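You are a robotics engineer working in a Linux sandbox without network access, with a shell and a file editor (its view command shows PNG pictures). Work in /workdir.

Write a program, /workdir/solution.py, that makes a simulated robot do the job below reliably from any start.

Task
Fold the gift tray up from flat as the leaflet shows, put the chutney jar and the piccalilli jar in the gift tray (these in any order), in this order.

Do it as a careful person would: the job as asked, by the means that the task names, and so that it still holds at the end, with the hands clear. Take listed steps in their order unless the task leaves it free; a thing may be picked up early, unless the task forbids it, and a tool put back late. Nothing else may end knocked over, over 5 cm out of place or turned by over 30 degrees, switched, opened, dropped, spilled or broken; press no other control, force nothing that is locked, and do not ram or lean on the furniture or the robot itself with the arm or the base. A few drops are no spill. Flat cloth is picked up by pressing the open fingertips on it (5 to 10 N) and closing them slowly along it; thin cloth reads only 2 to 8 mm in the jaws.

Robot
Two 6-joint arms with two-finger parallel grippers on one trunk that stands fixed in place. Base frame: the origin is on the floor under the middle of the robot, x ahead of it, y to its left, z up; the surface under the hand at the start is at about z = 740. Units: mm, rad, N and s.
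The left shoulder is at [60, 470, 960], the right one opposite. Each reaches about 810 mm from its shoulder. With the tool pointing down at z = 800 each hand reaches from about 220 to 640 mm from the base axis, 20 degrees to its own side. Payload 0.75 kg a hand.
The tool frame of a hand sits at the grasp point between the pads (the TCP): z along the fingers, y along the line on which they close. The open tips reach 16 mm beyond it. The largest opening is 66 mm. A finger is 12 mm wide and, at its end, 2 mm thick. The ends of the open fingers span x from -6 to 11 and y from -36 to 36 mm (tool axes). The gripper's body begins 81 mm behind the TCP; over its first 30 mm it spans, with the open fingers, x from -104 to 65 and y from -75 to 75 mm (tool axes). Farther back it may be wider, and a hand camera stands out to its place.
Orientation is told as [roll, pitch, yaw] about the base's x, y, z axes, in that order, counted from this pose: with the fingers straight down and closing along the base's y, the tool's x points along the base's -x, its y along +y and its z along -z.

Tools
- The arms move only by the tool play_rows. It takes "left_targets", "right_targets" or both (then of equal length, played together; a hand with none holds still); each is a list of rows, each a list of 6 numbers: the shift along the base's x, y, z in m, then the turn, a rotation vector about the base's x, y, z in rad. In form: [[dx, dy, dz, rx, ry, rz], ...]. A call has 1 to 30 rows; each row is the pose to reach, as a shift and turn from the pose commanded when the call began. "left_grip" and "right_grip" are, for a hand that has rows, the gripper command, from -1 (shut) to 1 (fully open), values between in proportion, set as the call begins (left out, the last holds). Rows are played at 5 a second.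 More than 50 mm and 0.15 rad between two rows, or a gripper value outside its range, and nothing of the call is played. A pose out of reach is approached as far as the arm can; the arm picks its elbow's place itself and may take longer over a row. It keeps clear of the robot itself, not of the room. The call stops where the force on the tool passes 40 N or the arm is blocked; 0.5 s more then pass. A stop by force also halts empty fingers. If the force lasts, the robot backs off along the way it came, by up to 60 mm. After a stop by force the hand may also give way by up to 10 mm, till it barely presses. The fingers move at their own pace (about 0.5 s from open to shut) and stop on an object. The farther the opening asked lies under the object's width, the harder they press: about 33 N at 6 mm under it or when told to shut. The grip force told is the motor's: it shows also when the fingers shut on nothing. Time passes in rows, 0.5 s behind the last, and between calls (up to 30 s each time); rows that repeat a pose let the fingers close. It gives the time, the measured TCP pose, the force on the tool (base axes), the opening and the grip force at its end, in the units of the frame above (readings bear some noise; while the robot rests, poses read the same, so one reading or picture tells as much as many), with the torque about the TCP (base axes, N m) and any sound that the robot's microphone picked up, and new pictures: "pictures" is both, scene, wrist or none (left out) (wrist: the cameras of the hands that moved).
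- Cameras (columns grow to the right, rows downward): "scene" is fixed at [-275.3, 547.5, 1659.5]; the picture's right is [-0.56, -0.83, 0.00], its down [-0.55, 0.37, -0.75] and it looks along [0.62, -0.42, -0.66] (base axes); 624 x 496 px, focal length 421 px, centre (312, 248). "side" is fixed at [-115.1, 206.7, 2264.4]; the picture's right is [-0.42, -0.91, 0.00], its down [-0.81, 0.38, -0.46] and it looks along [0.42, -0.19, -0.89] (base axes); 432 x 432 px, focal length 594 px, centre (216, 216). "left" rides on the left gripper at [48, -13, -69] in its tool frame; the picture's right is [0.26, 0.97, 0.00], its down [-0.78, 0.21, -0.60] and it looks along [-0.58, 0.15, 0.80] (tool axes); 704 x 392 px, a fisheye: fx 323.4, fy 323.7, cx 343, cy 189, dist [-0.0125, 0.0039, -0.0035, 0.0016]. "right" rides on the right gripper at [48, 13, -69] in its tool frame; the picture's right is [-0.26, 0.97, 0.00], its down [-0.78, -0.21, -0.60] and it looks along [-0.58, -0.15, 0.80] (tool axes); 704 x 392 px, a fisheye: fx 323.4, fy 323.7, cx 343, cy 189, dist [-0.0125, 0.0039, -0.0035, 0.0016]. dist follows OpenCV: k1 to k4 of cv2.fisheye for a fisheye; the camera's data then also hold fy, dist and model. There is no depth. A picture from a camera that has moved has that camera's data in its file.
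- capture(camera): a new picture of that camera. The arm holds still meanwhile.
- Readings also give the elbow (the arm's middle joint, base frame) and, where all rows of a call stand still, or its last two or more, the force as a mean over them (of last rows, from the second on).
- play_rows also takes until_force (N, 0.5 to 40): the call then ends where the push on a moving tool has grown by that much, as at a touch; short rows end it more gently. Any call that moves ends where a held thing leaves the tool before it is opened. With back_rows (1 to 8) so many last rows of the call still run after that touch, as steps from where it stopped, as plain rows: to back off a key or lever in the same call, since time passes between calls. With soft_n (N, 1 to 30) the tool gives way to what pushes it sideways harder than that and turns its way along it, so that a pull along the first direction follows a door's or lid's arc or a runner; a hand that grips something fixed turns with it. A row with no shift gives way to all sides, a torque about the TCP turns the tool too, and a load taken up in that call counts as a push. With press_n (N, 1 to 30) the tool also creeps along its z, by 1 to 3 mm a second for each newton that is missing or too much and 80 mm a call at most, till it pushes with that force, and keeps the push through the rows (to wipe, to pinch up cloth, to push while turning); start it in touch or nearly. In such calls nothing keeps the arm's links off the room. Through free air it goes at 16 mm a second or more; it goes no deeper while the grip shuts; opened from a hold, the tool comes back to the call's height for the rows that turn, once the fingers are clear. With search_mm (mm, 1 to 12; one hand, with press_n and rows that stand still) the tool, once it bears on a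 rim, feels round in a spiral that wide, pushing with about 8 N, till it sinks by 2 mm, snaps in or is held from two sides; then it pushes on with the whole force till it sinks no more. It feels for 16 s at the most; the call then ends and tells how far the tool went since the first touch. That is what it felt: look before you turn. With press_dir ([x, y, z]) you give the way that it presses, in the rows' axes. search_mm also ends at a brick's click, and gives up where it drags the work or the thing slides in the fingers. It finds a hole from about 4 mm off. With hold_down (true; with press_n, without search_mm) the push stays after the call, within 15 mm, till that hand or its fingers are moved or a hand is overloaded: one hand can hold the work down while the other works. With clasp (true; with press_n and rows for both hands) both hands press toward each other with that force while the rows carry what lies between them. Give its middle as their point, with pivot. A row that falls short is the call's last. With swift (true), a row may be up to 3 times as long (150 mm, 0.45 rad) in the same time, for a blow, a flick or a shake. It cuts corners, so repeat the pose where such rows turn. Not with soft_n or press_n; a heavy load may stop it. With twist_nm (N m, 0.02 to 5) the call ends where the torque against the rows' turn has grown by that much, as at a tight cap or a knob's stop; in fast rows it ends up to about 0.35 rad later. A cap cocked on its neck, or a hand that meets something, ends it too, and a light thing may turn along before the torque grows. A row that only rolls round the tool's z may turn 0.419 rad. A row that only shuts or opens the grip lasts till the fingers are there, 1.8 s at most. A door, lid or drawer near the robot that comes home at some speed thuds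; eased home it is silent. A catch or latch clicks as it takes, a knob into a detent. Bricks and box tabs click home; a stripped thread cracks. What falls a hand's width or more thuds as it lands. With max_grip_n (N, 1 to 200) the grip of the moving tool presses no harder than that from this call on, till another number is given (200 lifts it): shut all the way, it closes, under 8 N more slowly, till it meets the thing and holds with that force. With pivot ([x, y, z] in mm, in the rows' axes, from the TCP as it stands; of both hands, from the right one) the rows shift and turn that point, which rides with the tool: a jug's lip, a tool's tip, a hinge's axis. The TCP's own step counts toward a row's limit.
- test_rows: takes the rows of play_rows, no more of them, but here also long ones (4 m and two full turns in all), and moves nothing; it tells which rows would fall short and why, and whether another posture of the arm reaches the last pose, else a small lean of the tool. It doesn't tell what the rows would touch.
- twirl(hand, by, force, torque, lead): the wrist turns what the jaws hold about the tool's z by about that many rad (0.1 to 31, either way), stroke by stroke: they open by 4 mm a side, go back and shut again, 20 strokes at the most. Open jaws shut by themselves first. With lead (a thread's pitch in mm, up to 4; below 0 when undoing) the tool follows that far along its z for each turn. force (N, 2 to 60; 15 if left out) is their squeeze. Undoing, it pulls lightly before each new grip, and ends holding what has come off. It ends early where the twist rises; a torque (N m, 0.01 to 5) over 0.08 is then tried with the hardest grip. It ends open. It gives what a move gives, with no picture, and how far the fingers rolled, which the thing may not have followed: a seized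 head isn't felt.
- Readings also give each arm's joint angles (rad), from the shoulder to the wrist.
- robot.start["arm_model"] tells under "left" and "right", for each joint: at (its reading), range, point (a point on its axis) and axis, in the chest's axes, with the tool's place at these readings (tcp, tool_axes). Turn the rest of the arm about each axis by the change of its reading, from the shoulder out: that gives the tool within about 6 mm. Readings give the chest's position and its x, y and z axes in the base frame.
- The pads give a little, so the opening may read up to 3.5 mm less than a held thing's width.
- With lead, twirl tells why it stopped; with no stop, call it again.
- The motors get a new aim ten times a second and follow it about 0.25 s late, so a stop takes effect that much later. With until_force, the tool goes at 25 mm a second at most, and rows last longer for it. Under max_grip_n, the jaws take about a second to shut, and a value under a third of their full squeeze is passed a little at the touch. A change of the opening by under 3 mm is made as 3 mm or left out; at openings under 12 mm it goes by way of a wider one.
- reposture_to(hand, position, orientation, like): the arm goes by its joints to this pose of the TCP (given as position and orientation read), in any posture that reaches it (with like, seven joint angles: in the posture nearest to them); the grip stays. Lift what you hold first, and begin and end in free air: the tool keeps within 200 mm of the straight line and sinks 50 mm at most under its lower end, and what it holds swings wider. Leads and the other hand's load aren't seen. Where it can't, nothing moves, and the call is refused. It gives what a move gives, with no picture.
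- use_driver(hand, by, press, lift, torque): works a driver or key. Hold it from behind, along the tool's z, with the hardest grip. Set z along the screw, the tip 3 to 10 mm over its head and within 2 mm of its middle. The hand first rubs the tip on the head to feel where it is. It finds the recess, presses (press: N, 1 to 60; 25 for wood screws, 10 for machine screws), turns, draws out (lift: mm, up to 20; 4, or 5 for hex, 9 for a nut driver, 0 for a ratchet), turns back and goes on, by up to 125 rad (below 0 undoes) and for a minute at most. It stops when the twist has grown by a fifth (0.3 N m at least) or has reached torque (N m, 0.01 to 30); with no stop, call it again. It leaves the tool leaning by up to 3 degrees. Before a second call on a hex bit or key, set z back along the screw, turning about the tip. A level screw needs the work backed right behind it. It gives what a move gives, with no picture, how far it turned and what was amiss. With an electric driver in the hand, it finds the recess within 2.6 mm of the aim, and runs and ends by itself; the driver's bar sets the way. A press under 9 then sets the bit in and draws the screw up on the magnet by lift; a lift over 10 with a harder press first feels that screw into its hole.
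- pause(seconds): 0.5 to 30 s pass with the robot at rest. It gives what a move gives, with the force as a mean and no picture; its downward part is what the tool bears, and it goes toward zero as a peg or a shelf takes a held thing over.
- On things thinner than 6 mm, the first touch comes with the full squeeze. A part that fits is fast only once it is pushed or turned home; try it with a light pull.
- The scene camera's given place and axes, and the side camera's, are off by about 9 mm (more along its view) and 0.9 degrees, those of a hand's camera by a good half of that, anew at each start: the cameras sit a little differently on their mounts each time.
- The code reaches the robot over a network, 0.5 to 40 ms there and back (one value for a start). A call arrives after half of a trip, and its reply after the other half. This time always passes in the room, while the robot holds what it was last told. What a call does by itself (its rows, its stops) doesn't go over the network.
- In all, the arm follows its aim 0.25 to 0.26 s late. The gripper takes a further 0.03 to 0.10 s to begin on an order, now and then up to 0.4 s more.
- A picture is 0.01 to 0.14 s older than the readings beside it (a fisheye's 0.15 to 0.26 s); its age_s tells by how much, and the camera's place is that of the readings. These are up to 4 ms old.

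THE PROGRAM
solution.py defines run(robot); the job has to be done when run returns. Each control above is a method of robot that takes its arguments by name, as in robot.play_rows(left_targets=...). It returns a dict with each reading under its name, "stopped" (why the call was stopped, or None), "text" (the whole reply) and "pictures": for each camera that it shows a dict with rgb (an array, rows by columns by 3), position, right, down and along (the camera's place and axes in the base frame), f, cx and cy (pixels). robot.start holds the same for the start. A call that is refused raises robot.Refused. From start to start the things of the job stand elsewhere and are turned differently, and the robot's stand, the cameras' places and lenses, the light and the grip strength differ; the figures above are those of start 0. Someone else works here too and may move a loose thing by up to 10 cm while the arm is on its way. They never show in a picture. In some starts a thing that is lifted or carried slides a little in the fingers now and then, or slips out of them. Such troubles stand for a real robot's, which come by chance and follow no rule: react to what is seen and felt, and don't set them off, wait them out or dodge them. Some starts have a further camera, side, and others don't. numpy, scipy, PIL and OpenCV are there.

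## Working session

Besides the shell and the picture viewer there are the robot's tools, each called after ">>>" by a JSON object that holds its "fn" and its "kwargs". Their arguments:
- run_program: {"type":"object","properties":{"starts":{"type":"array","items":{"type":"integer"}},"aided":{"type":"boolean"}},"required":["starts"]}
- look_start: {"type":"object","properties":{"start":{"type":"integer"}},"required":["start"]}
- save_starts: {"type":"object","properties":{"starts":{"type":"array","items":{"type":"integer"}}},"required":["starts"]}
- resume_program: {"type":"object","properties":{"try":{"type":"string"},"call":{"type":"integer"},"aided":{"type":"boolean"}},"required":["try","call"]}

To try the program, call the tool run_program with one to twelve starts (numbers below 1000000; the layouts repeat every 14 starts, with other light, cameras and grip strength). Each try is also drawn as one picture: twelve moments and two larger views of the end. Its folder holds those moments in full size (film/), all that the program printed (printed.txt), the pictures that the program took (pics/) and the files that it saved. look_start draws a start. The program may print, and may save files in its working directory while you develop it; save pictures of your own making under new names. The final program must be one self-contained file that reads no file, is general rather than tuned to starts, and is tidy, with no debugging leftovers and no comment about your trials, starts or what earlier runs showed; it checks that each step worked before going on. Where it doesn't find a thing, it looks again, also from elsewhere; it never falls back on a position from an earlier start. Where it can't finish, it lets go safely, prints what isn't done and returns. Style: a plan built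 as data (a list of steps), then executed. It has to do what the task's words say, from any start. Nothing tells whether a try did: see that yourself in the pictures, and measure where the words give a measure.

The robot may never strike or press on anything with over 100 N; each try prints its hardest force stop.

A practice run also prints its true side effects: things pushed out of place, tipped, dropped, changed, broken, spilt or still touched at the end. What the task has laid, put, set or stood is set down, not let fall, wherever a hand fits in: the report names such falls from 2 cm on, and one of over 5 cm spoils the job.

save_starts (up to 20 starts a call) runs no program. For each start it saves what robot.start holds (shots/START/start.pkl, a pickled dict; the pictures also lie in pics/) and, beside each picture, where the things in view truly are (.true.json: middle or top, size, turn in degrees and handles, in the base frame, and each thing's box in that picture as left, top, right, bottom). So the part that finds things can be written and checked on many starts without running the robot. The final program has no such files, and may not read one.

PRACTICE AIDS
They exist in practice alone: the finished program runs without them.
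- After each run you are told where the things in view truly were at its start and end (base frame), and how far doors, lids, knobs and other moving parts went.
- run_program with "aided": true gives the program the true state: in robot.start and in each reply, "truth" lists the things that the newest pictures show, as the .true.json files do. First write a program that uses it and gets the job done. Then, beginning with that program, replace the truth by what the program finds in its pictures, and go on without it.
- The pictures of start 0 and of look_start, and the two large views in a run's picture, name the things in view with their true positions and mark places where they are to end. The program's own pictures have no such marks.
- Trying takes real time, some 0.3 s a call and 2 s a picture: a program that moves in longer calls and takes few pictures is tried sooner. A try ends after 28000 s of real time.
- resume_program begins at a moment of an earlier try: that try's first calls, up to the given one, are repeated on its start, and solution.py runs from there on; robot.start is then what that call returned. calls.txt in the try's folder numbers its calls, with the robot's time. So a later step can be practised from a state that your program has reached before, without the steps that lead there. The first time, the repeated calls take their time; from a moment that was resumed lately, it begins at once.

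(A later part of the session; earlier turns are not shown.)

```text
truly, at the end (base frame, mm): gift tray middle [377.0, -5.0, 741.0], turned -92.0 degrees; chutney jar middle [375.0, 28.0, 764.0], turned -103.0 degrees; gift tray inside top [381.0, -5.0, 742.0], turned -92.0 degrees; piccalilli jar middle [373.0, -39.0, 764.0], turned -27.0 degrees; gift tray right wall top middle [375.0, -88.0, 793.0], turned to 89.9 degrees (shut 90.0, open 0.0); gift tray left wall top middle [380.0, 79.0, 793.0], turned to 89.4 degrees (shut 90.0, open 0.0); gift tray right outer wall middle [375.0, -91.0, 767.0], turned to 89.5 degrees (shut 90.0, open 0.0); gift tray right inner wall middle [375.0, -86.0, 767.0], turned to 90.2 degrees (shut 90.0, open 0.0); gift tray right back ear middle [406.0, -89.0, 766.0], turned to 89.5 degrees (shut 90.0, open 0.0); gift tray right front ear middle [343.0, -87.0, 766.0], turned to 89.5 degrees (shut 90.0, open 0.0); gift tray left outer wall middle [380.0, 81.0, 767.0], turned to 89.5 degrees (shut 90.0, open 0.0); gift tray left inner wall middle [379.0, 77.0, 767.0], turned to 91.0 degrees (shut 90.0, open 0.0); gift tray left front ear middle [348.0, 80.0, 766.0], turned to 89.5 degrees (shut 90.0, open 0.0); gift tray left back ear middle [411.0, 78.0, 766.0], turned to 89.5 degrees (shut 90.0, open 0.0); gift tray back wall middle [433.0, -6.0, 767.0], turned to 89.4 degrees (shut 90.0, open 0.0); gift tray front wall middle [321.0, -3.0, 767.0], turned to 89.1 degrees (shut 90.0, open 0.0)
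truly, parts that move: gift tray right back ear turns from 90 (shut) to 0 (open) degrees: -0 at the start, -24.7 to 158.1 on the way, 89.5 at the end; gift tray right wall top turns from 90 (shut) to 0 (open) degrees: -0 at the start, -0 to 100.9 on the way, 89.9 at the end; gift tray right inner wall turns from 90 (shut) to 0 (open) degrees: -0 at the start, -0.8 to 108.1 on the way, 90.2 at the end; gift tray right outer wall turns from 90 (shut) to 0 (open) degrees: 0 at the start, -0.2 to 90.6 on the way, 89.5 at the end; gift tray back wall turns from 90 (shut) to 0 (open) degrees: -0 at the start, -0.1 to 147.8 on the way, 89.4 at the end; gift tray right front ear turns from 90 (shut) to 0 (open) degrees: -0 at the start, -20.9 to 160.1 on the way, 89.5 at the end; gift tray left back ear turns from 90 (shut) to 0 (open) degrees: 0 at the start, -24.7 to 158.7 on the way, 89.5 at the end; gift tray front wall turns from 90 (shut) to 0 (open) degrees: -0 at the start, -0 to 146.4 on the way, 89.1 at the end
find the flat tray
find the jars
clear the left jar out of the way
clear the right jar out of the way
turn a long wall to the right hand
turn a long wall to the right hand
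lift the edge of the long wall on the right
raise the long wall on the right
turn a long wall to the left hand
lift the edge of the long wall on the left
raise the long wall on the left
turn the tray's ends to the hands
lift the edge of the flap on the right
lift the edge of the flap on the left
fold in the ears on the right
fold in the ears on the left
square the long walls
lift the end on the right
lift the end on the left
roll over and lock the end on the right
roll over and lock the end on the left
put the left jar in the tray
put the right jar in the tray
The tray is folded and holds both jars.

start 129: the program ran to its end; ended at 552 s after 235 calls; force stops 0; side effects: none; picture: runs/049_start129/film.png
truly, at the start (base frame, mm): gift tray middle [434.0, 49.0, 741.0], turned 111.0 degrees; chutney jar middle [289.0, 323.0, 762.0], turned 83.0 degrees; gift tray inside top [430.0, 48.0, 742.0], turned 111.0 degrees; piccalilli jar middle [427.0, -315.0, 762.0], turned -78.0 degrees; gift tray right back ear middle [320.0, 121.0, 741.0], turned to -0.0 degrees (shut 90.0, open 0.0); gift tray right outer wall middle [394.0, 154.0, 741.0], turned to 0.0 degrees (shut 90.0, open 0.0); gift tray right wall top middle [384.0, 180.0, 741.0], turned to -0.0 degrees (shut 90.0, open 0.0); gift tray right inner wall middle [374.0, 206.0, 741.0], turned to -0.0 degrees (shut 90.0, open 0.0); gift tray back wall middle [357.0, 20.0, 741.0], turned to -0.0 degrees (shut 90.0, open 0.0); gift tray left back ear middle [397.0, -80.0, 741.0], turned to 0.0 degrees (shut 90.0, open 0.0); gift tray right front ear middle [471.0, 178.0, 741.0], turned to -0.0 degrees (shut 90.0, open 0.0); gift tray front wall middle [510.0, 78.0, 741.0], turned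 to -0.0 degrees (shut 90.0, open 0.0); gift tray left outer wall middle [473.0, -56.0, 741.0], turned to 0.0 degrees (shut 90.0, open 0.0); gift tray left wall top middle [484.0, -82.0, 741.0], turned to -0.0 degrees (shut 90.0, open 0.0); gift tray left inner wall middle [493.0, -108.0, 741.0], turned to -0.0 degrees (shut 90.0, open 0.0); gift tray left front ear middle [547.0, -23.0, 741.0], turned to -0.0 degrees (shut 90.0, open 0.0)
truly, at the end (base frame, mm): gift tray middle [377.0, -6.0, 741.0], turned -90.0 degrees; chutney jar middle [373.0, 28.0, 764.0], turned 26.0 degrees; gift tray inside top [381.0, -6.0, 742.0], turned -90.0 degrees; piccalilli jar middle [375.0, -41.0, 764.0], turned 7.0 degrees; gift tray right wall top middle [377.0, -90.0, 793.0], turned to 88.7 degrees (shut 90.0, open 0.0); gift tray left wall top middle [376.0, 77.0, 793.0], turned to 89.5 degrees (shut 90.0, open 0.0); gift tray right outer wall middle [377.0, -92.0, 767.0], turned to 89.5 degrees (shut 90.0, open 0.0); gift tray right inner wall middle [377.0, -88.0, 767.0], turned to 91.4 degrees (shut 90.0, open 0.0); gift tray left outer wall middle [376.0, 80.0, 767.0], turned to 89.5 degrees (shut 90.0, open 0.0); gift tray right back ear middle [409.0, -90.0, 766.0], turned to 89.5 degrees (shut 90.0, open 0.0); gift tray left inner wall middle [376.0, 75.0, 767.0], turned to 90.9 degrees (shut 90.0, open 0.0); gift tray left front ear middle [344.0, 77.0, 766.0], turned to 89.5 degrees (shut 90.0, open 0.0); gift tray left back ear middle [408.0, 77.0, 766.0], turned to 89.5 degrees (shut 90.0, open 0.0); gift tray front wall middle [320.0, -7.0, 767.0], turned to 89.3 degrees (shut 90.0, open 0.0); gift tray back wall middle [433.0, -6.0, 767.0], turned to 89.3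 degrees (shut 90.0, open 0.0)
truly, parts that move: gift tray right back ear turns from 90 (shut) to 0 (open) degrees: -0 at the start, -27.7 to 157.3 on the way, 89.5 at the end; gift tray right outer wall turns from 90 (shut) to 0 (open) degrees: 0 at the start, -0.2 to 90.6 on the way, 89.5 at the end; gift tray right wall top turns from 90 (shut) to 0 (open) degrees: -0 at the start, -0 to 102.6 on the way, 88.7 at the end; gift tray right inner wall turns from 90 (shut) to 0 (open) degrees: -0 at the start, -0.6 to 107.1 on the way, 91.4 at the end; gift tray back wall turns from 90 (shut) to 0 (open) degrees: -0 at the start, -0 to 149.1 on the way, 89.3 at the end; gift tray left back ear turns from 90 (shut) to 0 (open) degrees: 0 at the start, -27.7 to 158.2 on the way, 89.5 at the end; gift tray right front ear turns from 90 (shut) to 0 (open) degrees: -0 at the start, -20 to 158.5 on the way, 89.5 at the end; gift tray front wall turns from 90 (shut) to 0 (open) degrees: -0 at the start, -0 to 146.1 on the way, 89.3 at the end
find the flat tray
find the jars
clear the right jar out of the way
turn a long wall to the right hand
turn a long wall to the right hand
lift the edge of the long wall on the right
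raise the long wall on the right
turn a long wall to the left hand
lift the edge of the long wall on the left
raise the long wall on the left
turn the tray's ends to the hands
lift the edge of the flap on the right
lift the edge of the flap on the left
fold in the ears on the right
fold in the ears on the left
square the long walls
lift the end on the right
lift the end on the left
roll over and lock the end on the right
roll over and lock the end on the left
put the left jar in the tray
put the right jar in the tray
The tray is folded and holds both jars.

start 130: the program ran to its end; ended at 592 s after 251 calls; force stops 0; side effects: none; picture: runs/049_start130/film.png
truly, at the start (base frame, mm): gift tray middle [349.0, -135.0, 741.0], turned 5.0 degrees; chutney jar middle [310.0, 237.0, 762.0], turned -15.0 degrees; gift tray inside top [349.0, -131.0, 742.0], turned 5.0 degrees; piccalilli jar middle [361.0, -379.0, 762.0], turned -94.0 degrees; gift tray back wall middle [342.0, -53.0, 741.0], turned to -0.0 degrees (shut 90.0, open 0.0); gift tray right front ear middle [464.0, -205.0, 741.0], turned to -0.0 degrees (shut 90.0, open 0.0); gift tray right back ear middle [449.0, -45.0, 741.0], turned to -0.0 degrees (shut 90.0, open 0.0); gift tray front wall middle [357.0, -217.0, 741.0], turned to -0.0 degrees (shut 90.0, open 0.0); gift tray left back ear middle [235.0, -65.0, 741.0], turned to 0.0 degrees (shut 90.0, open 0.0); gift tray right outer wall middle [461.0, -125.0, 741.0], turned to 0.0 degrees (shut 90.0, open 0.0); gift tray right wall top middle [489.0, -122.0, 741.0], turned to -0.0 degrees (shut 90.0, open 0.0); gift tray right inner wall middle [517.0, -120.0, 741.0], turned to -0.0 degrees (shut 90.0, open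 0.0); gift tray left outer wall middle [238.0, -145.0, 741.0], turned to 0.0 degrees (shut 90.0, open 0.0); gift tray left front ear middle [249.0, -225.0, 741.0], turned to -0.0 degrees (shut 90.0, open 0.0); gift tray left wall top middle [210.0, -148.0, 741.0], turned to -0.0 degrees (shut 90.0, open 0.0); gift tray left inner wall middle [182.0, -150.0, 741.0], turned to -0.0 degrees (shut 90.0, open 0.0)
truly, at the end (base frame, mm): gift tray middle [376.0, -11.0, 741.0], turned -91.0 degrees; chutney jar middle [373.0, 23.0, 764.0], turned -97.0 degrees; gift tray inside top [380.0, -11.0, 742.0], turned -91.0 degrees; piccalilli jar middle [375.0, -48.0, 764.0], turned -13.0 degrees; gift tray right wall top middle [375.0, -95.0, 793.0], turned to 89.7 degrees (shut 90.0, open 0.0); gift tray left wall top middle [377.0, 72.0, 793.0], turned to 89.4 degrees (shut 90.0, open 0.0); gift tray right outer wall middle [375.0, -97.0, 767.0], turned to 89.5 degrees (shut 90.0, open 0.0); gift tray right inner wall middle [375.0, -93.0, 767.0], turned to 90.4 degrees (shut 90.0, open 0.0); gift tray right front ear middle [343.0, -94.0, 765.0], turned to 89.5 degrees (shut 90.0, open 0.0); gift tray right back ear middle [406.0, -95.0, 766.0], turned to 89.5 degrees (shut 90.0, open 0.0); gift tray left outer wall middle [377.0, 75.0, 767.0], turned to 89.5 degrees (shut 90.0, open 0.0); gift tray left inner wall middle [377.0, 70.0, 767.0], turned to 91.0 degrees (shut 90.0, open 0.0); gift tray left front ear middle [345.0, 73.0, 765.0], turned to 89.5 degrees (shut 90.0, open 0.0); gift tray left back ear middle [409.0, 72.0, 766.0], turned to 89.5 degrees (shut 90.0, open 0.0); gift tray front wall middle [320.0, -11.0, 767.0], turned to 89.7 degrees (shut 90.0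, open 0.0); gift tray back wall middle [432.0, -12.0, 767.0], turned to 89.4 degrees (shut 90.0, open 0.0)
truly, parts that move: gift tray back wall turns from 90 (shut) to 0 (open) degrees: -0 at the start, -0.1 to 146.9 on the way, 89.4 at the end; gift tray right front ear turns from 90 (shut) to 0 (open) degrees: -0 at the start, -27.7 to 158.3 on the way, 89.5 at the end; gift tray right back ear turns from 90 (shut) to 0 (open) degrees: -0 at the start, -22.4 to 159.1 on the way, 89.5 at the end; gift tray front wall turns from 90 (shut) to 0 (open) degrees: -0 at the start, -0.1 to 149.6 on the way, 89.7 at the end; gift tray left back ear turns from 90 (shut) to 0 (open) degrees: 0 at the start, -22.4 to 159.1 on the way, 89.5 at the end; gift tray right outer wall turns from 90 (shut) to 0 (open) degrees: 0 at the start, -0.2 to 90.6 on the way, 89.5 at the end; gift tray right wall top turns from 90 (shut) to 0 (open) degrees: -0 at the start, -0 to 103.5 on the way, 89.7 at the end; gift tray right inner wall turns from 90 (shut) to 0 (open) degrees: -0 at the start, -0.6 to 107 on the way, 90.4 at the end
find the flat tray
find the jars
clear the left jar out of the way
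clear the right jar out of the way
turn a long wall to the right hand
lift the edge of the long wall on the right
lift the edge of the long wall on the right
raise the long wall on the right
turn a long wall to the left hand
lift the edge of the long wall on the left
raise the long wall on the left
turn the tray's ends to the hands
lift the edge of the flap on the right
lift the edge of the flap on the left
fold in the ears on the right
fold in the ears on the left
square the long walls
lift the end on the right
lift the end on the left
roll over and lock the end on the right
roll over and lock the end on the left
put the left jar in the tray
put the right jar in the tray
The tray is folded and holds both jars.

start 131: the program ran to its end; ended at 616 s after 265 calls; force stops 0; side effects: none; picture: runs/049_start131/film.png
truly, at the start (base frame, mm): gift tray middle [403.0, -1.0, 741.0], turned 113.0 degrees; chutney jar middle [331.0, 268.0, 762.0], turned -137.0 degrees; gift tray inside top [399.0, -3.0, 742.0], turned 113.0 degrees; piccalilli jar middle [459.0, -294.0, 762.0], turned 138.0 degrees; gift tray left back ear middle [371.0, -132.0, 741.0], turned to 0.0 degrees (shut 90.0, open 0.0); gift tray left wall top middle [458.0, -130.0, 741.0], turned to -0.0 degrees (shut 90.0, open 0.0); gift tray left inner wall middle [469.0, -156.0, 741.0], turned to -0.0 degrees (shut 90.0, open 0.0); gift tray left outer wall middle [447.0, -104.0, 741.0], turned to 0.0 degrees (shut 90.0, open 0.0); gift tray right wall top middle [348.0, 128.0, 741.0], turned to -0.0 degrees (shut 90.0, open 0.0); gift tray right inner wall middle [337.0, 153.0, 741.0], turned to -0.0 degrees (shut 90.0, open 0.0); gift tray back wall middle [327.0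, -34.0, 741.0], turned to -0.0 degrees (shut 90.0, open 0.0); gift tray right outer wall middle [359.0, 102.0, 741.0], turned to 0.0 degrees (shut 90.0, open 0.0); gift tray right back ear middle [286.0, 66.0, 741.0], turned to -0.0 degrees (shut 90.0, open 0.0); gift tray left front ear middle [519.0, -69.0, 741.0], turned to -0.0 degrees (shut 90.0, open 0.0); gift tray right front ear middle [434.0, 129.0, 741.0], turned to -0.0 degrees (shut 90.0, open 0.0); gift tray front wall middle [478.0, 31.0, 741.0], turned to -0.0 degrees (shut 90.0, open 0.0)
truly, at the end (base frame, mm): gift tray middle [376.0, -9.0, 741.0], turned -90.0 degrees; chutney jar middle [372.0, 25.0, 764.0], turned 142.0 degrees; gift tray inside top [380.0, -9.0, 742.0], turned -90.0 degrees; piccalilli jar middle [375.0, -43.0, 764.0], turned -140.0 degrees; gift tray right wall top middle [377.0, -92.0, 793.0], turned to 89.9 degrees (shut 90.0, open 0.0); gift tray left wall top middle [376.0, 75.0, 793.0], turned to 89.5 degrees (shut 90.0, open 0.0); gift tray right outer wall middle [377.0, -95.0, 767.0], turned to 89.5 degrees (shut 90.0, open 0.0); gift tray right inner wall middle [377.0, -90.0, 767.0], turned to 90.2 degrees (shut 90.0, open 0.0); gift tray right front ear middle [345.0, -92.0, 766.0], turned to 89.5 degrees (shut 90.0, open 0.0); gift tray right back ear middle [408.0, -92.0, 766.0], turned to 89.5 degrees (shut 90.0, open 0.0); gift tray left outer wall middle [376.0, 77.0, 767.0], turned to 89.5 degrees (shut 90.0, open 0.0); gift tray left inner wall middle [376.0, 73.0, 767.0], turned to 90.9 degrees (shut 90.0, open 0.0); gift tray left front ear middle [344.0, 75.0, 766.0], turned to 89.5 degrees (shut 90.0, open 0.0); gift tray left back ear middle [408.0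, 75.0, 766.0], turned to 89.5 degrees (shut 90.0, open 0.0); gift tray front wall middle [320.0, -9.0, 767.0], turned to 89.4 degrees (shut 90.0, open 0.0); gift tray back wall middle [432.0, -8.0, 767.0], turned to 89.3 degrees (shut 90.0, open 0.0)
truly, parts that move: gift tray left back ear turns from 90 (shut) to 0 (open) degrees: 0 at the start, -26.4 to 159.4 on the way, 89.5 at the end; gift tray left wall top turns from 90 (shut) to 0 (open) degrees: -0 at the start, -0 to 103.8 on the way, 89.5 at the end; gift tray left inner wall turns from 90 (shut) to 0 (open) degrees: -0 at the start, -0 to 106.3 on the way, 90.9 at the end; gift tray left outer wall turns from 90 (shut) to 0 (open) degrees: 0 at the start, -0.2 to 90.6 on the way, 89.5 at the end; gift tray right wall top turns from 90 (shut) to 0 (open) degrees: -0 at the start, -0 to 103.3 on the way, 89.9 at the end; gift tray right inner wall turns from 90 (shut) to 0 (open) degrees: -0 at the start, -0.8 to 106.5 on the way, 90.2 at the end; gift tray back wall turns from 90 (shut) to 0 (open) degrees: -0 at the start, -0.1 to 148.3 on the way, 89.3 at the end; gift tray right outer wall turns from 90 (shut) to 0 (open) degrees: 0 at the start, -0.2 to 90.6 on the way, 89.5 at the end
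find the flat tray
find the jars
clear the left jar out of the way
clear the right jar out of the way
turn a long wall to the right hand
turn a long wall to the right hand
turn a long wall to the right hand
lift the edge of the long wall on the right
lift the edge of the long wall on the right
raise the long wall on the right
turn a long wall to the left hand
lift the edge of the long wall on the left
raise the long wall on the left
turn the tray's ends to the hands
lift the edge of the flap on the right
lift the edge of the flap on the left
lift the edge of the flap on the left
fold in the ears on the right
fold in the ears on the left
square the long walls
lift the end on the right
lift the end on the left
roll over and lock the end on the right
roll over and lock the end on the left
put the left jar in the tray
put the right jar in the tray
The tray is folded and holds both jars.

start 132: the program ran to its end; ended at 604 s after 261 calls; force stops 1, the hardest at 40 N; side effects: none; picture: runs/049_start132/film.png
truly, at the start (base frame, mm): gift tray middle [372.0, -61.0, 741.0], turned -24.0 degrees; chutney jar middle [451.0, 257.0, 762.0], turned -40.0 degrees; gift tray inside top [374.0, -58.0, 742.0], turned -24.0 degrees; piccalilli jar middle [547.0, -341.0, 762.0], turned 119.0 degrees; gift tray right front ear middle [439.0, -178.0, 741.0], turned to -0.0 degrees (shut 90.0, open 0.0); gift tray left back ear middle [306.0, 56.0, 741.0], turned to 0.0 degrees (shut 90.0, open 0.0); gift tray left wall top middle [244.0, -5.0, 741.0], turned to -0.0 degrees (shut 90.0, open 0.0); gift tray left outer wall middle [270.0, -16.0, 741.0], turned to 0.0 degrees (shut 90.0, open 0.0); gift tray left inner wall middle [218.0, 6.0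, 741.0], turned to -0.0 degrees (shut 90.0, open 0.0); gift tray front wall middle [339.0, -137.0, 741.0], turned to -0.0 degrees (shut 90.0, open 0.0); gift tray back wall middle [405.0, 14.0, 741.0], turned to -0.0 degrees (shut 90.0, open 0.0); gift tray right wall top middle [501.0, -118.0, 741.0], turned to -0.0 degrees (shut 90.0, open 0.0); gift tray right inner wall middle [526.0, -129.0, 741.0], turned to -0.0 degrees (shut 90.0, open 0.0); gift tray right outer wall middle [475.0, -106.0, 741.0], turned to 0.0 degrees (shut 90.0, open 0.0); gift tray left front ear middle [241.0, -92.0, 741.0], turned to -0.0 degrees (shut 90.0, open 0.0); gift tray right back ear middle [503.0, -31.0, 741.0], turned to -0.0 degrees (shut 90.0, open 0.0)
truly, at the end (base frame, mm): gift tray middle [374.0, -5.0, 741.0], turned -89.0 degrees; chutney jar middle [374.0, 31.0, 764.0], turned -121.0 degrees; gift tray inside top [378.0, -5.0, 742.0], turned -89.0 degrees; piccalilli jar middle [374.0, -39.0, 764.0], turned -165.0 degrees; gift tray right wall top middle [375.0, -88.0, 793.0], turned to 89.7 degrees (shut 90.0, open 0.0); gift tray left wall top middle [373.0, 79.0, 793.0], turned to 89.5 degrees (shut 90.0, open 0.0); gift tray right outer wall middle [375.0, -91.0, 767.0], turned to 89.5 degrees (shut 90.0, open 0.0); gift tray right inner wall middle [375.0, -86.0, 767.0], turned to 90.3 degrees (shut 90.0, open 0.0); gift tray left outer wall middle [373.0, 81.0, 767.0], turned to 89.5 degrees (shut 90.0, open 0.0); gift tray left inner wall middle [373.0, 77.0, 767.0], turned to 90.9 degrees (shut 90.0, open 0.0); gift tray right front ear middle [343.0, -89.0, 766.0], turned to 89.5 degrees (shut 90.0, open 0.0); gift tray right back ear middle [407.0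, -88.0, 766.0], turned to 89.5 degrees (shut 90.0, open 0.0); gift tray left back ear middle [404.0, 79.0, 766.0], turned to 89.5 degrees (shut 90.0, open 0.0); gift tray left front ear middle [341.0, 78.0, 766.0], turned to 89.5 degrees (shut 90.0, open 0.0); gift tray front wall middle [318.0, -6.0, 767.0], turned to 89.3 degrees (shut 90.0, open 0.0); gift tray back wall middle [430.0, -4.0, 767.0], turned to 89.3 degrees (shut 90.0, open 0.0)
truly, parts that move: gift tray right front ear turns from 90 (shut) to 0 (open) degrees: -0 at the start, -19.3 to 151.2 on the way, 89.5 at the end; gift tray left back ear turns from 90 (shut) to 0 (open) degrees: 0 at the start, -22.6 to 157.8 on the way, 89.5 at the end; gift tray left wall top turns from 90 (shut) to 0 (open) degrees: -0 at the start, -0 to 102.1 on the way, 89.5 at the end; gift tray left outer wall turns from 90 (shut) to 0 (open) degrees: 0 at the start, -0.2 to 90.6 on the way, 89.5 at the end; gift tray left inner wall turns from 90 (shut) to 0 (open) degrees: -0 at the start, -0.8 to 108.3 on the way, 90.9 at the end; gift tray front wall turns from 90 (shut) to 0 (open) degrees: -0 at the start, -0.1 to 145.9 on the way, 89.3 at the end; gift tray back wall turns from 90 (shut) to 0 (open) degrees: -0 at the start, -0.1 to 147 on the way, 89.3 at the end; gift tray right wall top turns from 90 (shut) to 0 (open) degrees: -0 at the start, -0.1 to 102.4 on the way, 89.7 at the end
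find the flat tray
find the jars
clear the left jar out of the way
turn a long wall to the right hand
turn a long wall to the right hand
turn a long wall to the right hand
lift the edge of the long wall on the right
lift the edge of the long wall on the right
raise the long wall on the right
turn a long wall to the left hand
lift the edge of the long wall on the left
  stopped in row 8 (left hand): the force on the tool passed its limit at 40 N (the readings are from after the stop); the commanded pose is now the measured one
lift the edge of the long wall on the left
raise the long wall on the left
turn the tray's ends to the hands
lift the edge of the flap on the right
lift the edge of the flap on the left
fold in the ears on the right
fold in the ears on the left
square the long walls
lift the end on the right
lift the end on the left
roll over and lock the end on the right
roll over and lock the end on the left
put the left jar in the tray
put the right jar in the tray
The tray is folded and holds both jars.

start 133: the program ran to its end; ended at 609 s after 264 calls; force stops 1, the hardest at 40 N; side effects: none; picture: runs/049_start133/film.png
truly, at the start (base frame, mm): gift tray middle [424.0, 90.0, 741.0], turned 113.0 degrees; chutney jar middle [506.0, 296.0, 762.0], turned 12.0 degrees; gift tray inside top [420.0, 88.0, 742.0], turned 113.0 degrees; piccalilli jar middle [370.0, -298.0, 762.0], turned -43.0 degrees; gift tray left back ear middle [392.0, -41.0, 741.0], turned to 0.0 degrees (shut 90.0, open 0.0); gift tray right back ear middle [308.0, 158.0, 741.0], turned to -0.0 degrees (shut 90.0, open 0.0); gift tray left inner wall middle [489.0, -65.0, 741.0], turned to -0.0 degrees (shut 90.0, open 0.0); gift tray left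 wall top middle [478.0, -40.0, 741.0], turned to -0.0 degrees (shut 90.0, open 0.0); gift tray left outer wall middle [467.0, -14.0, 741.0], turned to 0.0 degrees (shut 90.0, open 0.0); gift tray right outer wall middle [380.0, 193.0, 741.0], turned to 0.0 degrees (shut 90.0, open 0.0); gift tray right wall top middle [369.0, 219.0, 741.0], turned to -0.0 degrees (shut 90.0, open 0.0); gift tray back wall middle [348.0, 58.0, 741.0], turned to -0.0 degrees (shut 90.0, open 0.0); gift tray right inner wall middle [358.0, 244.0, 741.0], turned to -0.0 degrees (shut 90.0, open 0.0); gift tray right front ear middle [456.0, 220.0, 741.0], turned to -0.0 degrees (shut 90.0, open 0.0); gift tray left front ear middle [540.0, 21.0, 741.0], turned to -0.0 degrees (shut 90.0, open 0.0); gift tray front wall middle [499.0, 121.0, 741.0], turned to -0.0 degrees (shut 90.0, open 0.0)
truly, at the end (base frame, mm): gift tray middle [377.0, 4.0, 741.0], turned -90.0 degrees; chutney jar middle [378.0, 41.0, 764.0], turned -72.0 degrees; gift tray inside top [381.0, 4.0, 742.0], turned -90.0 degrees; piccalilli jar middle [377.0, -29.0, 764.0], turned 34.0 degrees; gift tray right wall top middle [376.0, -79.0, 793.0], turned to 89.3 degrees (shut 90.0, open 0.0); gift tray left wall top middle [377.0, 88.0, 793.0], turned to 89.3 degrees (shut 90.0, open 0.0); gift tray right outer wall middle [376.0, -82.0, 767.0], turned to 89.5 degrees (shut 90.0, open 0.0); gift tray right inner wall middle [376.0, -77.0, 767.0], turned to 90.8 degrees (shut 90.0, open 0.0); gift tray left outer wall middle [377.0, 90.0, 767.0], turned to 89.5 degrees (shut 90.0, open 0.0); gift tray left inner wall middle [377.0, 86.0, 767.0], turned to 91.1 degrees (shut 90.0, open 0.0); gift tray right back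 ear middle [408.0, -79.0, 766.0], turned to 89.5 degrees (shut 90.0, open 0.0); gift tray right front ear middle [345.0, -79.0, 766.0], turned to 89.5 degrees (shut 90.0, open 0.0); gift tray left front ear middle [345.0, 88.0, 766.0], turned to 89.5 degrees (shut 90.0, open 0.0); gift tray left back ear middle [409.0, 88.0, 766.0], turned to 89.5 degrees (shut 90.0, open 0.0); gift tray back wall middle [433.0, 4.0, 767.0], turned to 89.3 degrees (shut 90.0, open 0.0); gift tray front wall middle [320.0, 4.0, 767.0], turned to 89.3 degrees (shut 90.0, open 0.0)
truly, parts that move: gift tray left back ear turns from 90 (shut) to 0 (open) degrees: 0 at the start, -22.5 to 158.2 on the way, 89.5 at the end; gift tray right back ear turns from 90 (shut) to 0 (open) degrees: -0 at the start, -22.5 to 157.7 on the way, 89.5 at the end; gift tray left inner wall turns from 90 (shut) to 0 (open) degrees: -0 at the start, -0.3 to 107.2 on the way, 91.1 at the end; gift tray left wall top turns from 90 (shut) to 0 (open) degrees: -0 at the start, -0 to 101.7 on the way, 89.3 at the end; gift tray left outer wall turns from 90 (shut) to 0 (open) degrees: 0 at the start, -0.2 to 90.6 on the way, 89.5 at the end; gift tray right outer wall turns from 90 (shut) to 0 (open) degrees: 0 at the start, -0.2 to 90.6 on the way, 89.5 at the end; gift tray right wall top turns from 90 (shut) to 0 (open) degrees: -0 at the start, -0 to 101.2 on the way, 89.3 at the end; gift tray back wall turns from 90 (shut) to 0 (open) degrees: -0 at the start, -0 to 147 on the way, 89.3 at the end
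find the flat tray
find the jars
clear the left jar out of the way
clear the right jar out of the way
turn a long wall to the right hand
turn a long wall to the right hand
lift the edge of the long wall on the right
lift the edge of the long wall on the right
  stopped in row 2 (right hand): the force on the tool passed its limit at 40 N (the readings are from after the stop); the commanded pose is now the measured one
raise the long wall on the right
turn a long wall to the left hand
lift the edge of the long wall on the left
lift the edge of the long wall on the left
raise the long wall on the left
turn the tray's ends to the hands
lift the edge of the flap on the right
lift the edge of the flap on the left
fold in the ears on the right
fold in the ears on the left
square the long walls
lift the end on the right
lift the end on the left
roll over and lock the end on the right
roll over and lock the end on the left
put the left jar in the tray
put the right jar in the tray
The tray is folded and holds both jars.

start 134: the program ran to its end; ended at 561 s after 236 calls; force stops 0; side effects: none; picture: runs/049_start134/film.png
truly, at the start (base frame, mm): gift tray middle [422.0, -53.0, 741.0], turned -137.0 degrees; chutney jar middle [514.0, 411.0, 762.0], turned -145.0 degrees; gift tray inside top [425.0, -56.0, 742.0], turned -137.0 degrees; piccalilli jar middle [378.0, -318.0, 762.0], turned 91.0 degrees; gift tray front wall middle [366.0, 7.0, 741.0], turned to -0.0 degrees (shut 90.0, open 0.0); gift tray left front ear middle [446.0, 79.0, 741.0], turned to -0.0 degrees (shut 90.0, open 0.0); gift tray right front ear middle [288.0, -67.0, 741.0], turned to -0.0 degrees (shut 90.0, open 0.0); gift tray right inner wall middle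 [299.0, -167.0, 741.0], turned to -0.0 degrees (shut 90.0, open 0.0); gift tray left outer wall middle [504.0, 23.0, 741.0], turned to 0.0 degrees (shut 90.0, open 0.0); gift tray right wall top middle [319.0, -148.0, 741.0], turned to -0.0 degrees (shut 90.0, open 0.0); gift tray right outer wall middle [340.0, -129.0, 741.0], turned to 0.0 degrees (shut 90.0, open 0.0); gift tray left wall top middle [525.0, 42.0, 741.0], turned to -0.0 degrees (shut 90.0, open 0.0); gift tray right back ear middle [397.0, -185.0, 741.0], turned to -0.0 degrees (shut 90.0, open 0.0); gift tray left inner wall middle [545.0, 61.0, 741.0], turned to -0.0 degrees (shut 90.0, open 0.0); gift tray back wall middle [478.0, -113.0, 741.0], turned to -0.0 degrees (shut 90.0, open 0.0); gift tray left back ear middle [556.0, -39.0, 741.0], turned to 0.0 degrees (shut 90.0, open 0.0)
truly, at the end (base frame, mm): gift tray middle [376.0, -8.0, 741.0], turned 89.0 degrees; chutney jar middle [374.0, 25.0, 764.0], turned 132.0 degrees; gift tray inside top [372.0, -8.0, 742.0], turned 89.0 degrees; piccalilli jar middle [374.0, -41.0, 764.0], turned 172.0 degrees; gift tray left wall top middle [376.0, -92.0, 793.0], turned to 89.3 degrees (shut 90.0, open 0.0); gift tray right wall top middle [377.0, 76.0, 793.0], turned to 88.8 degrees (shut 90.0, open 0.0); gift tray left outer wall middle [376.0, -94.0, 767.0], turned to 89.5 degrees (shut 90.0, open 0.0); gift tray left inner wall middle [376.0, -89.0, 767.0], turned to 90.8 degrees (shut 90.0, open 0.0); gift tray left back ear middle [344.0, -91.0, 766.0], turned to 89.5 degrees (shut 90.0, open 0.0); gift tray right outer wall middle [377.0, 78.0, 767.0], turned to 89.5 degrees (shut 90.0, open 0.0); gift tray left front ear middle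 [407.0, -92.0, 766.0], turned to 89.5 degrees (shut 90.0, open 0.0); gift tray right inner wall middle [377.0, 74.0, 767.0], turned to 91.6 degrees (shut 90.0, open 0.0); gift tray right back ear middle [345.0, 76.0, 766.0], turned to 89.5 degrees (shut 90.0, open 0.0); gift tray right front ear middle [409.0, 75.0, 766.0], turned to 89.5 degrees (shut 90.0, open 0.0); gift tray back wall middle [320.0, -7.0, 767.0], turned to 89.3 degrees (shut 90.0, open 0.0); gift tray front wall middle [433.0, -8.0, 767.0], turned to 89.3 degrees (shut 90.0, open 0.0)
truly, parts that move: gift tray front wall turns from 90 (shut) to 0 (open) degrees: -0 at the start, -0.1 to 146.6 on the way, 89.3 at the end; gift tray left front ear turns from 90 (shut) to 0 (open) degrees: -0 at the start, -21.4 to 156.9 on the way, 89.5 at the end; gift tray right front ear turns from 90 (shut) to 0 (open) degrees: -0 at the start, -21.4 to 157.4 on the way, 89.5 at the end; gift tray right inner wall turns from 90 (shut) to 0 (open) degrees: -0 at the start, -0.8 to 107.5 on the way, 91.6 at the end; gift tray left outer wall turns from 90 (shut) to 0 (open) degrees: 0 at the start, -0.2 to 90.6 on the way, 89.5 at the end; gift tray right wall top turns from 90 (shut) to 0 (open) degrees: -0 at the start, -0 to 103 on the way, 88.8 at the end; gift tray right outer wall turns from 90 (shut) to 0 (open) degrees: 0 at the start, -0.2 to 90.6 on the way, 89.5 at the end; gift tray left wall top turns from 90 (shut) to 0 (open) degrees: -0 at the start, -0 to 103.9 on the way, 89.3 at the end
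find the flat tray
find the jars
clear the right jar out of the way
turn a long wall to the right hand
lift the edge of the long wall on the right
raise the long wall on the right
turn a long wall to the left hand
lift the edge of the long wall on the left
lift the edge of the long wall on the left
raise the long wall on the left
turn the tray's ends to the hands
lift the edge of the flap on the right
lift the edge of the flap on the left
fold in the ears on the right
fold in the ears on the left
square the long walls
lift the end on the right
lift the end on the left
roll over and lock the end on the right
roll over and lock the end on the left
put the left jar in the tray
put the right jar in the tray
The tray is folded and holds both jars.

start 135: the program ran to its end; ended at 552 s after 229 calls; force stops 0; side effects: none; picture: runs/049_start135/film.png
truly, at the start (base frame, mm): gift tray middle [444.0, -152.0, 741.0], turned 81.0 degrees; chutney jar middle [536.0, 233.0, 762.0], turned 99.0 degrees; gift tray inside top [440.0, -152.0, 742.0], turned 81.0 degrees; piccalilli jar middle [327.0, -512.0, 762.0], turned -21.0 degrees; gift tray left inner wall middle [419.0, -319.0, 741.0], turned to -0.0 degrees (shut 90.0, open 0.0); gift tray left wall top middle [423.0, -291.0, 741.0], turned to -0.0 degrees (shut 90.0, open 0.0); gift tray left front ear middle [507.0, -271.0, 741.0], turned to -0.0 degrees (shut 90.0, open 0.0); gift tray left outer wall middle [427.0, -263.0, 741.0], turned to 0.0 degrees (shut 90.0, open 0.0); gift tray left back ear middle [348.0, -247.0, 741.0], turned to 0.0 degrees (shut 90.0, open 0.0); gift tray front wall middle [526.0, -165.0, 741.0], turned to -0.0 degrees (shut 90.0, open 0.0); gift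 tray right back ear middle [381.0, -34.0, 741.0], turned to -0.0 degrees (shut 90.0, open 0.0); gift tray back wall middle [363.0, -140.0, 741.0], turned to -0.0 degrees (shut 90.0, open 0.0); gift tray right outer wall middle [462.0, -42.0, 741.0], turned to 0.0 degrees (shut 90.0, open 0.0); gift tray right wall top middle [466.0, -14.0, 741.0], turned to -0.0 degrees (shut 90.0, open 0.0); gift tray right inner wall middle [470.0, 14.0, 741.0], turned to -0.0 degrees (shut 90.0, open 0.0); gift tray right front ear middle [540.0, -58.0, 741.0], turned to -0.0 degrees (shut 90.0, open 0.0)
truly, at the end (base frame, mm): gift tray middle [379.0, -9.0, 741.0], turned -89.0 degrees; chutney jar middle [374.0, 23.0, 764.0], turned 37.0 degrees; gift tray inside top [383.0, -9.0, 742.0], turned -89.0 degrees; piccalilli jar middle [380.0, -46.0, 764.0], turned 79.0 degrees; gift tray right wall top middle [380.0, -93.0, 793.0], turned to 90.1 degrees (shut 90.0, open 0.0); gift tray left wall top middle [379.0, 74.0, 793.0], turned to 90.4 degrees (shut 90.0, open 0.0); gift tray right outer wall middle [380.0, -96.0, 767.0], turned to 89.5 degrees (shut 90.0, open 0.0); gift tray right inner wall middle [380.0, -91.0, 767.0], turned to 89.9 degrees (shut 90.0, open 0.0); gift tray right front ear middle [348.0, -93.0, 766.0], turned to 89.5 degrees (shut 90.0, open 0.0); gift tray right back ear middle [412.0, -93.0, 766.0], turned to 89.5 degrees (shut 90.0, open 0.0); gift tray left outer wall middle [379.0, 77.0, 767.0], turned to 89.5 degrees (shut 90.0, open 0.0); gift tray left inner wall middle [379.0, 72.0, 767.0], turned to 89.9 degrees (shut 90.0, open 0.0); gift tray left front ear middle [347.0, 74.0, 766.0], turned to 89.5 degrees (shut 90.0, open 0.0);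 gift tray left back ear middle [410.0, 74.0, 766.0], turned to 89.5 degrees (shut 90.0, open 0.0); gift tray front wall middle [323.0, -10.0, 767.0], turned to 89.4 degrees (shut 90.0, open 0.0); gift tray back wall middle [436.0, -9.0, 767.0], turned to 89.4 degrees (shut 90.0, open 0.0)
truly, parts that move: gift tray left inner wall turns from 90 (shut) to 0 (open) degrees: -0 at the start, -0 to 106.5 on the way, 89.9 at the end; gift tray left wall top turns from 90 (shut) to 0 (open) degrees: -0 at the start, -0 to 103.8 on the way, 90.4 at the end; gift tray left front ear turns from 90 (shut) to 0 (open) degrees: -0 at the start, -27.7 to 159.4 on the way, 89.5 at the end; gift tray left outer wall turns from 90 (shut) to 0 (open) degrees: 0 at the start, -0.2 to 90.6 on the way, 89.5 at the end; gift tray left back ear turns from 90 (shut) to 0 (open) degrees: 0 at the start, -23.3 to 157.6 on the way, 89.5 at the end; gift tray front wall turns from 90 (shut) to 0 (open) degrees: -0 at the start, -0 to 149.8 on the way, 89.4 at the end; gift tray right back ear turns from 90 (shut) to 0 (open) degrees: -0 at the start, -23.3 to 159.2 on the way, 89.5 at the end; gift tray back wall turns from 90 (shut) to 0 (open) degrees: -0 at the start, -0.1 to 147.3 on the way, 89.4 at the end
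find the flat tray
find the jars
turn a long wall to the right hand
turn a long wall to the right hand
lift the edge of the long wall on the right
raise the long wall on the right
turn a long wall to the left hand
lift the edge of the long wall on the left
raise the long wall on the left
turn the tray's ends to the hands
lift the edge of the flap on the right
lift the edge of the flap on the left
lift the edge of the flap on the left
fold in the ears on the right
fold in the ears on the left
square the long walls
lift the end on the right
lift the end on the left
roll over and lock the end on the right
roll over and lock the end on the left
put the left jar in the tray
put the right jar in the tray
The tray is folded and holds both jars.

start 136: the program ran to its end; ended at 586 s after 253 calls; force stops 0; side effects: none; picture: runs/049_start136/film.png
truly, at the start (base frame, mm): gift tray middle [372.0, -108.0, 741.0], turned -106.0 degrees; chutney jar middle [372.0, 233.0, 762.0], turned 124.0 degrees; gift tray inside top [376.0, -109.0, 742.0], turned -106.0 degrees; piccalilli jar middle [422.0, -309.0, 762.0], turned -175.0 degrees; gift tray left front ear middle [324.0, 17.0, 741.0], turned to -0.0 degrees (shut 90.0, open 0.0); gift tray left inner wall middle [417.0, 54.0, 741.0], turned to -0.0 degrees (shut 90.0, open 0.0); gift tray left wall top middle [410.0, 27.0, 741.0], turned to -0.0 degrees (shut 90.0, open 0.0); gift tray left outer wall middle [402.0, 0.0, 741.0], turned to 0.0 degrees (shut 90.0, open 0.0); gift tray right outer wall middle [342.0, -216.0, 741.0], turned to 0.0 degrees (shut 90.0, open 0.0); gift tray right wall top middle [334.0, -243.0, 741.0], turned to -0.0 degrees (shut 90.0, open 0.0); gift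 tray right inner wall middle [326.0, -270.0, 741.0], turned to -0.0 degrees (shut 90.0, open 0.0); gift tray right back ear middle [420.0, -234.0, 741.0], turned to -0.0 degrees (shut 90.0, open 0.0); gift tray front wall middle [293.0, -86.0, 741.0], turned to -0.0 degrees (shut 90.0, open 0.0); gift tray left back ear middle [478.0, -26.0, 741.0], turned to 0.0 degrees (shut 90.0, open 0.0); gift tray right front ear middle [265.0, -190.0, 741.0], turned to -0.0 degrees (shut 90.0, open 0.0); gift tray back wall middle [451.0, -131.0, 741.0], turned to -0.0 degrees (shut 90.0, open 0.0)
truly, at the end (base frame, mm): gift tray middle [373.0, -3.0, 741.0], turned 88.0 degrees; chutney jar middle [371.0, 32.0, 764.0], turned 41.0 degrees; gift tray inside top [369.0, -3.0, 742.0], turned 88.0 degrees; piccalilli jar middle [370.0, -37.0, 764.0], turned -97.0 degrees; gift tray left wall top middle [370.0, -87.0, 793.0], turned to 90.2 degrees (shut 90.0, open 0.0); gift tray right wall top middle [375.0, 80.0, 793.0], turned to 88.2 degrees (shut 90.0, open 0.0); gift tray left outer wall middle [370.0, -89.0, 767.0], turned to 89.5 degrees (shut 90.0, open 0.0); gift tray left inner wall middle [370.0, -85.0, 767.0], turned to 89.9 degrees (shut 90.0, open 0.0); gift tray left front ear middle [402.0, -88.0, 766.0], turned to 89.5 degrees (shut 90.0, open 0.0); gift tray left back ear middle [338.0, -86.0, 766.0], turned to 89.5 degrees (shut 90.0, open 0.0); gift tray right outer wall middle [375.0, 83.0, 767.0], turned to 89.5 degrees (shut 90.0, open 0.0); gift tray right inner wall middle [375.0, 77.0, 768.0], turned to 91.0 degrees (shut 90.0, open 0.0); gift tray right front ear middle [407.0, 79.0, 766.0], turned to 89.5 degrees (shut 90.0, open 0.0); gift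 tray front wall middle [429.0, -5.0, 767.0], turned to 89.3 degrees (shut 90.0, open 0.0); gift tray back wall middle [316.0, -2.0, 767.0], turned to 89.4 degrees (shut 90.0, open 0.0); leaflet middle [797.0, -43.0, 873.0], turned -103.0 degrees
truly, parts that move: gift tray left front ear turns from 90 (shut) to 0 (open) degrees: -0 at the start, -27.7 to 156.3 on the way, 89.5 at the end; gift tray left inner wall turns from 90 (shut) to 0 (open) degrees: -0 at the start, -0.2 to 107.6 on the way, 89.9 at the end; gift tray left wall top turns from 90 (shut) to 0 (open) degrees: -0 at the start, -0 to 103.5 on the way, 90.2 at the end; gift tray left outer wall turns from 90 (shut) to 0 (open) degrees: 0 at the start, -0.2 to 90.6 on the way, 89.5 at the end; gift tray right outer wall turns from 90 (shut) to 0 (open) degrees: 0 at the start, -0.2 to 90.6 on the way, 89.5 at the end; gift tray right wall top turns from 90 (shut) to 0 (open) degrees: -0 at the start, -0 to 96.6 on the way, 88.2 at the end; gift tray right inner wall turns from 90 (shut) to 0 (open) degrees: -0 at the start, -0.6 to 106.9 on the way, 91 at the end; gift tray right back ear turns from 90 (shut) to 0 (open) degrees: -0 at the start, -26.6 to 162 on the way, 89.5 at the end
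find the flat tray
find the jars
clear the left jar out of the way
clear the right jar out of the way
turn a long wall to the right hand
turn a long wall to the right hand
lift the edge of the long wall on the right
raise the long wall on the right
turn a long wall to the left hand
lift the edge of the long wall on the left
raise the long wall on the left
turn the tray's ends to the hands
lift the edge of the flap on the right
lift the edge of the flap on the left
fold in the ears on the right
fold in the ears on the left
square the long walls
lift the end on the right
lift the end on the left
roll over and lock the end on the right
roll over and lock the end on the left
put the left jar in the tray
put the right jar in the tray
The tray is folded and holds both jars.

start 137: the program ran to its end; ended at 578 s after 240 calls; force stops 0; side effects: none; picture: runs/049_start137/film.png
truly, at the start (base frame, mm): gift tray middle [401.0, -32.0, 741.0], turned 16.0 degrees; chutney jar middle [456.0, 213.0, 762.0], turned 161.0 degrees; gift tray inside top [400.0, -28.0, 742.0], turned 16.0 degrees; piccalilli jar middle [236.0, -280.0, 762.0], turned -87.0 degrees; gift tray front wall middle [424.0, -111.0, 741.0], turned to -0.0 degrees (shut 90.0, open 0.0); gift tray back wall middle [379.0, 47.0, 741.0], turned to -0.0 degrees (shut 90.0, open 0.0); gift tray left front ear middle [320.0, -139.0, 741.0], turned to -0.0 degrees (shut 90.0, open 0.0); gift tray left back ear middle [276.0, 16.0, 741.0], turned to 0.0 degrees (shut 90.0, open 0.0); gift tray right front ear middle [527.0, -79.0, 741.0], turned to -0.0 degrees (shut 90.0, open 0.0); gift tray right back ear middle [483.0, 76.0, 741.0], turned to -0.0 degrees (shut 90.0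, open 0.0); gift tray left outer wall middle [294.0, -63.0, 741.0], turned to 0.0 degrees (shut 90.0, open 0.0); gift tray left wall top middle [267.0, -71.0, 741.0], turned to -0.0 degrees (shut 90.0, open 0.0); gift tray right outer wall middle [509.0, -1.0, 741.0], turned to 0.0 degrees (shut 90.0, open 0.0); gift tray left inner wall middle [240.0, -78.0, 741.0], turned to -0.0 degrees (shut 90.0, open 0.0); gift tray right wall top middle [536.0, 7.0, 741.0], turned to -0.0 degrees (shut 90.0, open 0.0); gift tray right inner wall middle [563.0, 15.0, 741.0], turned to -0.0 degrees (shut 90.0, open 0.0)
truly, at the end (base frame, mm): gift tray middle [380.0, -3.0, 741.0], turned -90.0 degrees; chutney jar middle [378.0, 31.0, 764.0], turned 80.0 degrees; gift tray inside top [384.0, -3.0, 742.0], turned -90.0 degrees; piccalilli jar middle [376.0, -42.0, 764.0], turned -180.0 degrees; gift tray right wall top middle [379.0, -87.0, 793.0], turned to 87.9 degrees (shut 90.0, open 0.0); gift tray left wall top middle [380.0, 81.0, 793.0], turned to 89.4 degrees (shut 90.0, open 0.0); gift tray right outer wall middle [379.0, -89.0, 767.0], turned to 89.5 degrees (shut 90.0, open 0.0); gift tray right inner wall middle [379.0, -84.0, 768.0], turned to 92.1 degrees (shut 90.0, open 0.0); gift tray right front ear middle [347.0, -87.0, 766.0], turned to 89.5 degrees (shut 90.0, open 0.0); gift tray right back ear middle [411.0, -87.0, 766.0], turned to 89.5 degrees (shut 90.0, open 0.0); gift tray left outer wall middle [380.0, 83.0, 767.0], turned to 89.5 degrees (shut 90.0, open 0.0); gift tray left inner wall middle [380.0, 78.0, 767.0], turned to 91.0 degrees (shut 90.0, open 0.0); gift tray left front ear middle [348.0, 81.0, 766.0], turned to 89.5 degrees (shut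 90.0, open 0.0); gift tray left back ear middle [412.0, 80.0, 766.0], turned to 89.5 degrees (shut 90.0, open 0.0); gift tray front wall middle [323.0, -3.0, 767.0], turned to 89.0 degrees (shut 90.0, open 0.0); gift tray back wall middle [436.0, -3.0, 767.0], turned to 89.4 degrees (shut 90.0, open 0.0)
truly, parts that move: gift tray front wall turns from 90 (shut) to 0 (open) degrees: -0 at the start, -0.1 to 148 on the way, 89 at the end; gift tray back wall turns from 90 (shut) to 0 (open) degrees: -0 at the start, -0.1 to 148.1 on the way, 89.4 at the end; gift tray left front ear turns from 90 (shut) to 0 (open) degrees: -0 at the start, -25.5 to 155.1 on the way, 89.5 at the end; gift tray left back ear turns from 90 (shut) to 0 (open) degrees: 0 at the start, -25.9 to 160.3 on the way, 89.5 at the end; gift tray right front ear turns from 90 (shut) to 0 (open) degrees: -0 at the start, -25.5 to 158 on the way, 89.5 at the end; gift tray right back ear turns from 90 (shut) to 0 (open) degrees: -0 at the start, -25.9 to 157.2 on the way, 89.5 at the end; gift tray left outer wall turns from 90 (shut) to 0 (open) degrees: 0 at the start, -0.2 to 90.6 on the way, 89.5 at the end; gift tray left wall top turns from 90 (shut) to 0 (open) degrees: -0 at the start, -0 to 103.8 on the way, 89.4 at the end
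find the flat tray
find the jars
clear the left jar out of the way
turn a long wall to the right hand
lift the edge of the long wall on the right
raise the long wall on the right
turn a long wall to the left hand
lift the edge of the long wall on the left
lift the edge of the long wall on the left
raise the long wall on the left
turn the tray's ends to the hands
lift the edge of the flap on the right
lift the edge of the flap on the left
fold in the ears on the right
fold in the ears on the left
square the long walls
lift the end on the right
lift the end on the left
roll over and lock the end on the right
roll over and lock the end on the left
put the left jar in the tray
put the right jar in the tray
The tray is folded and holds both jars.
```

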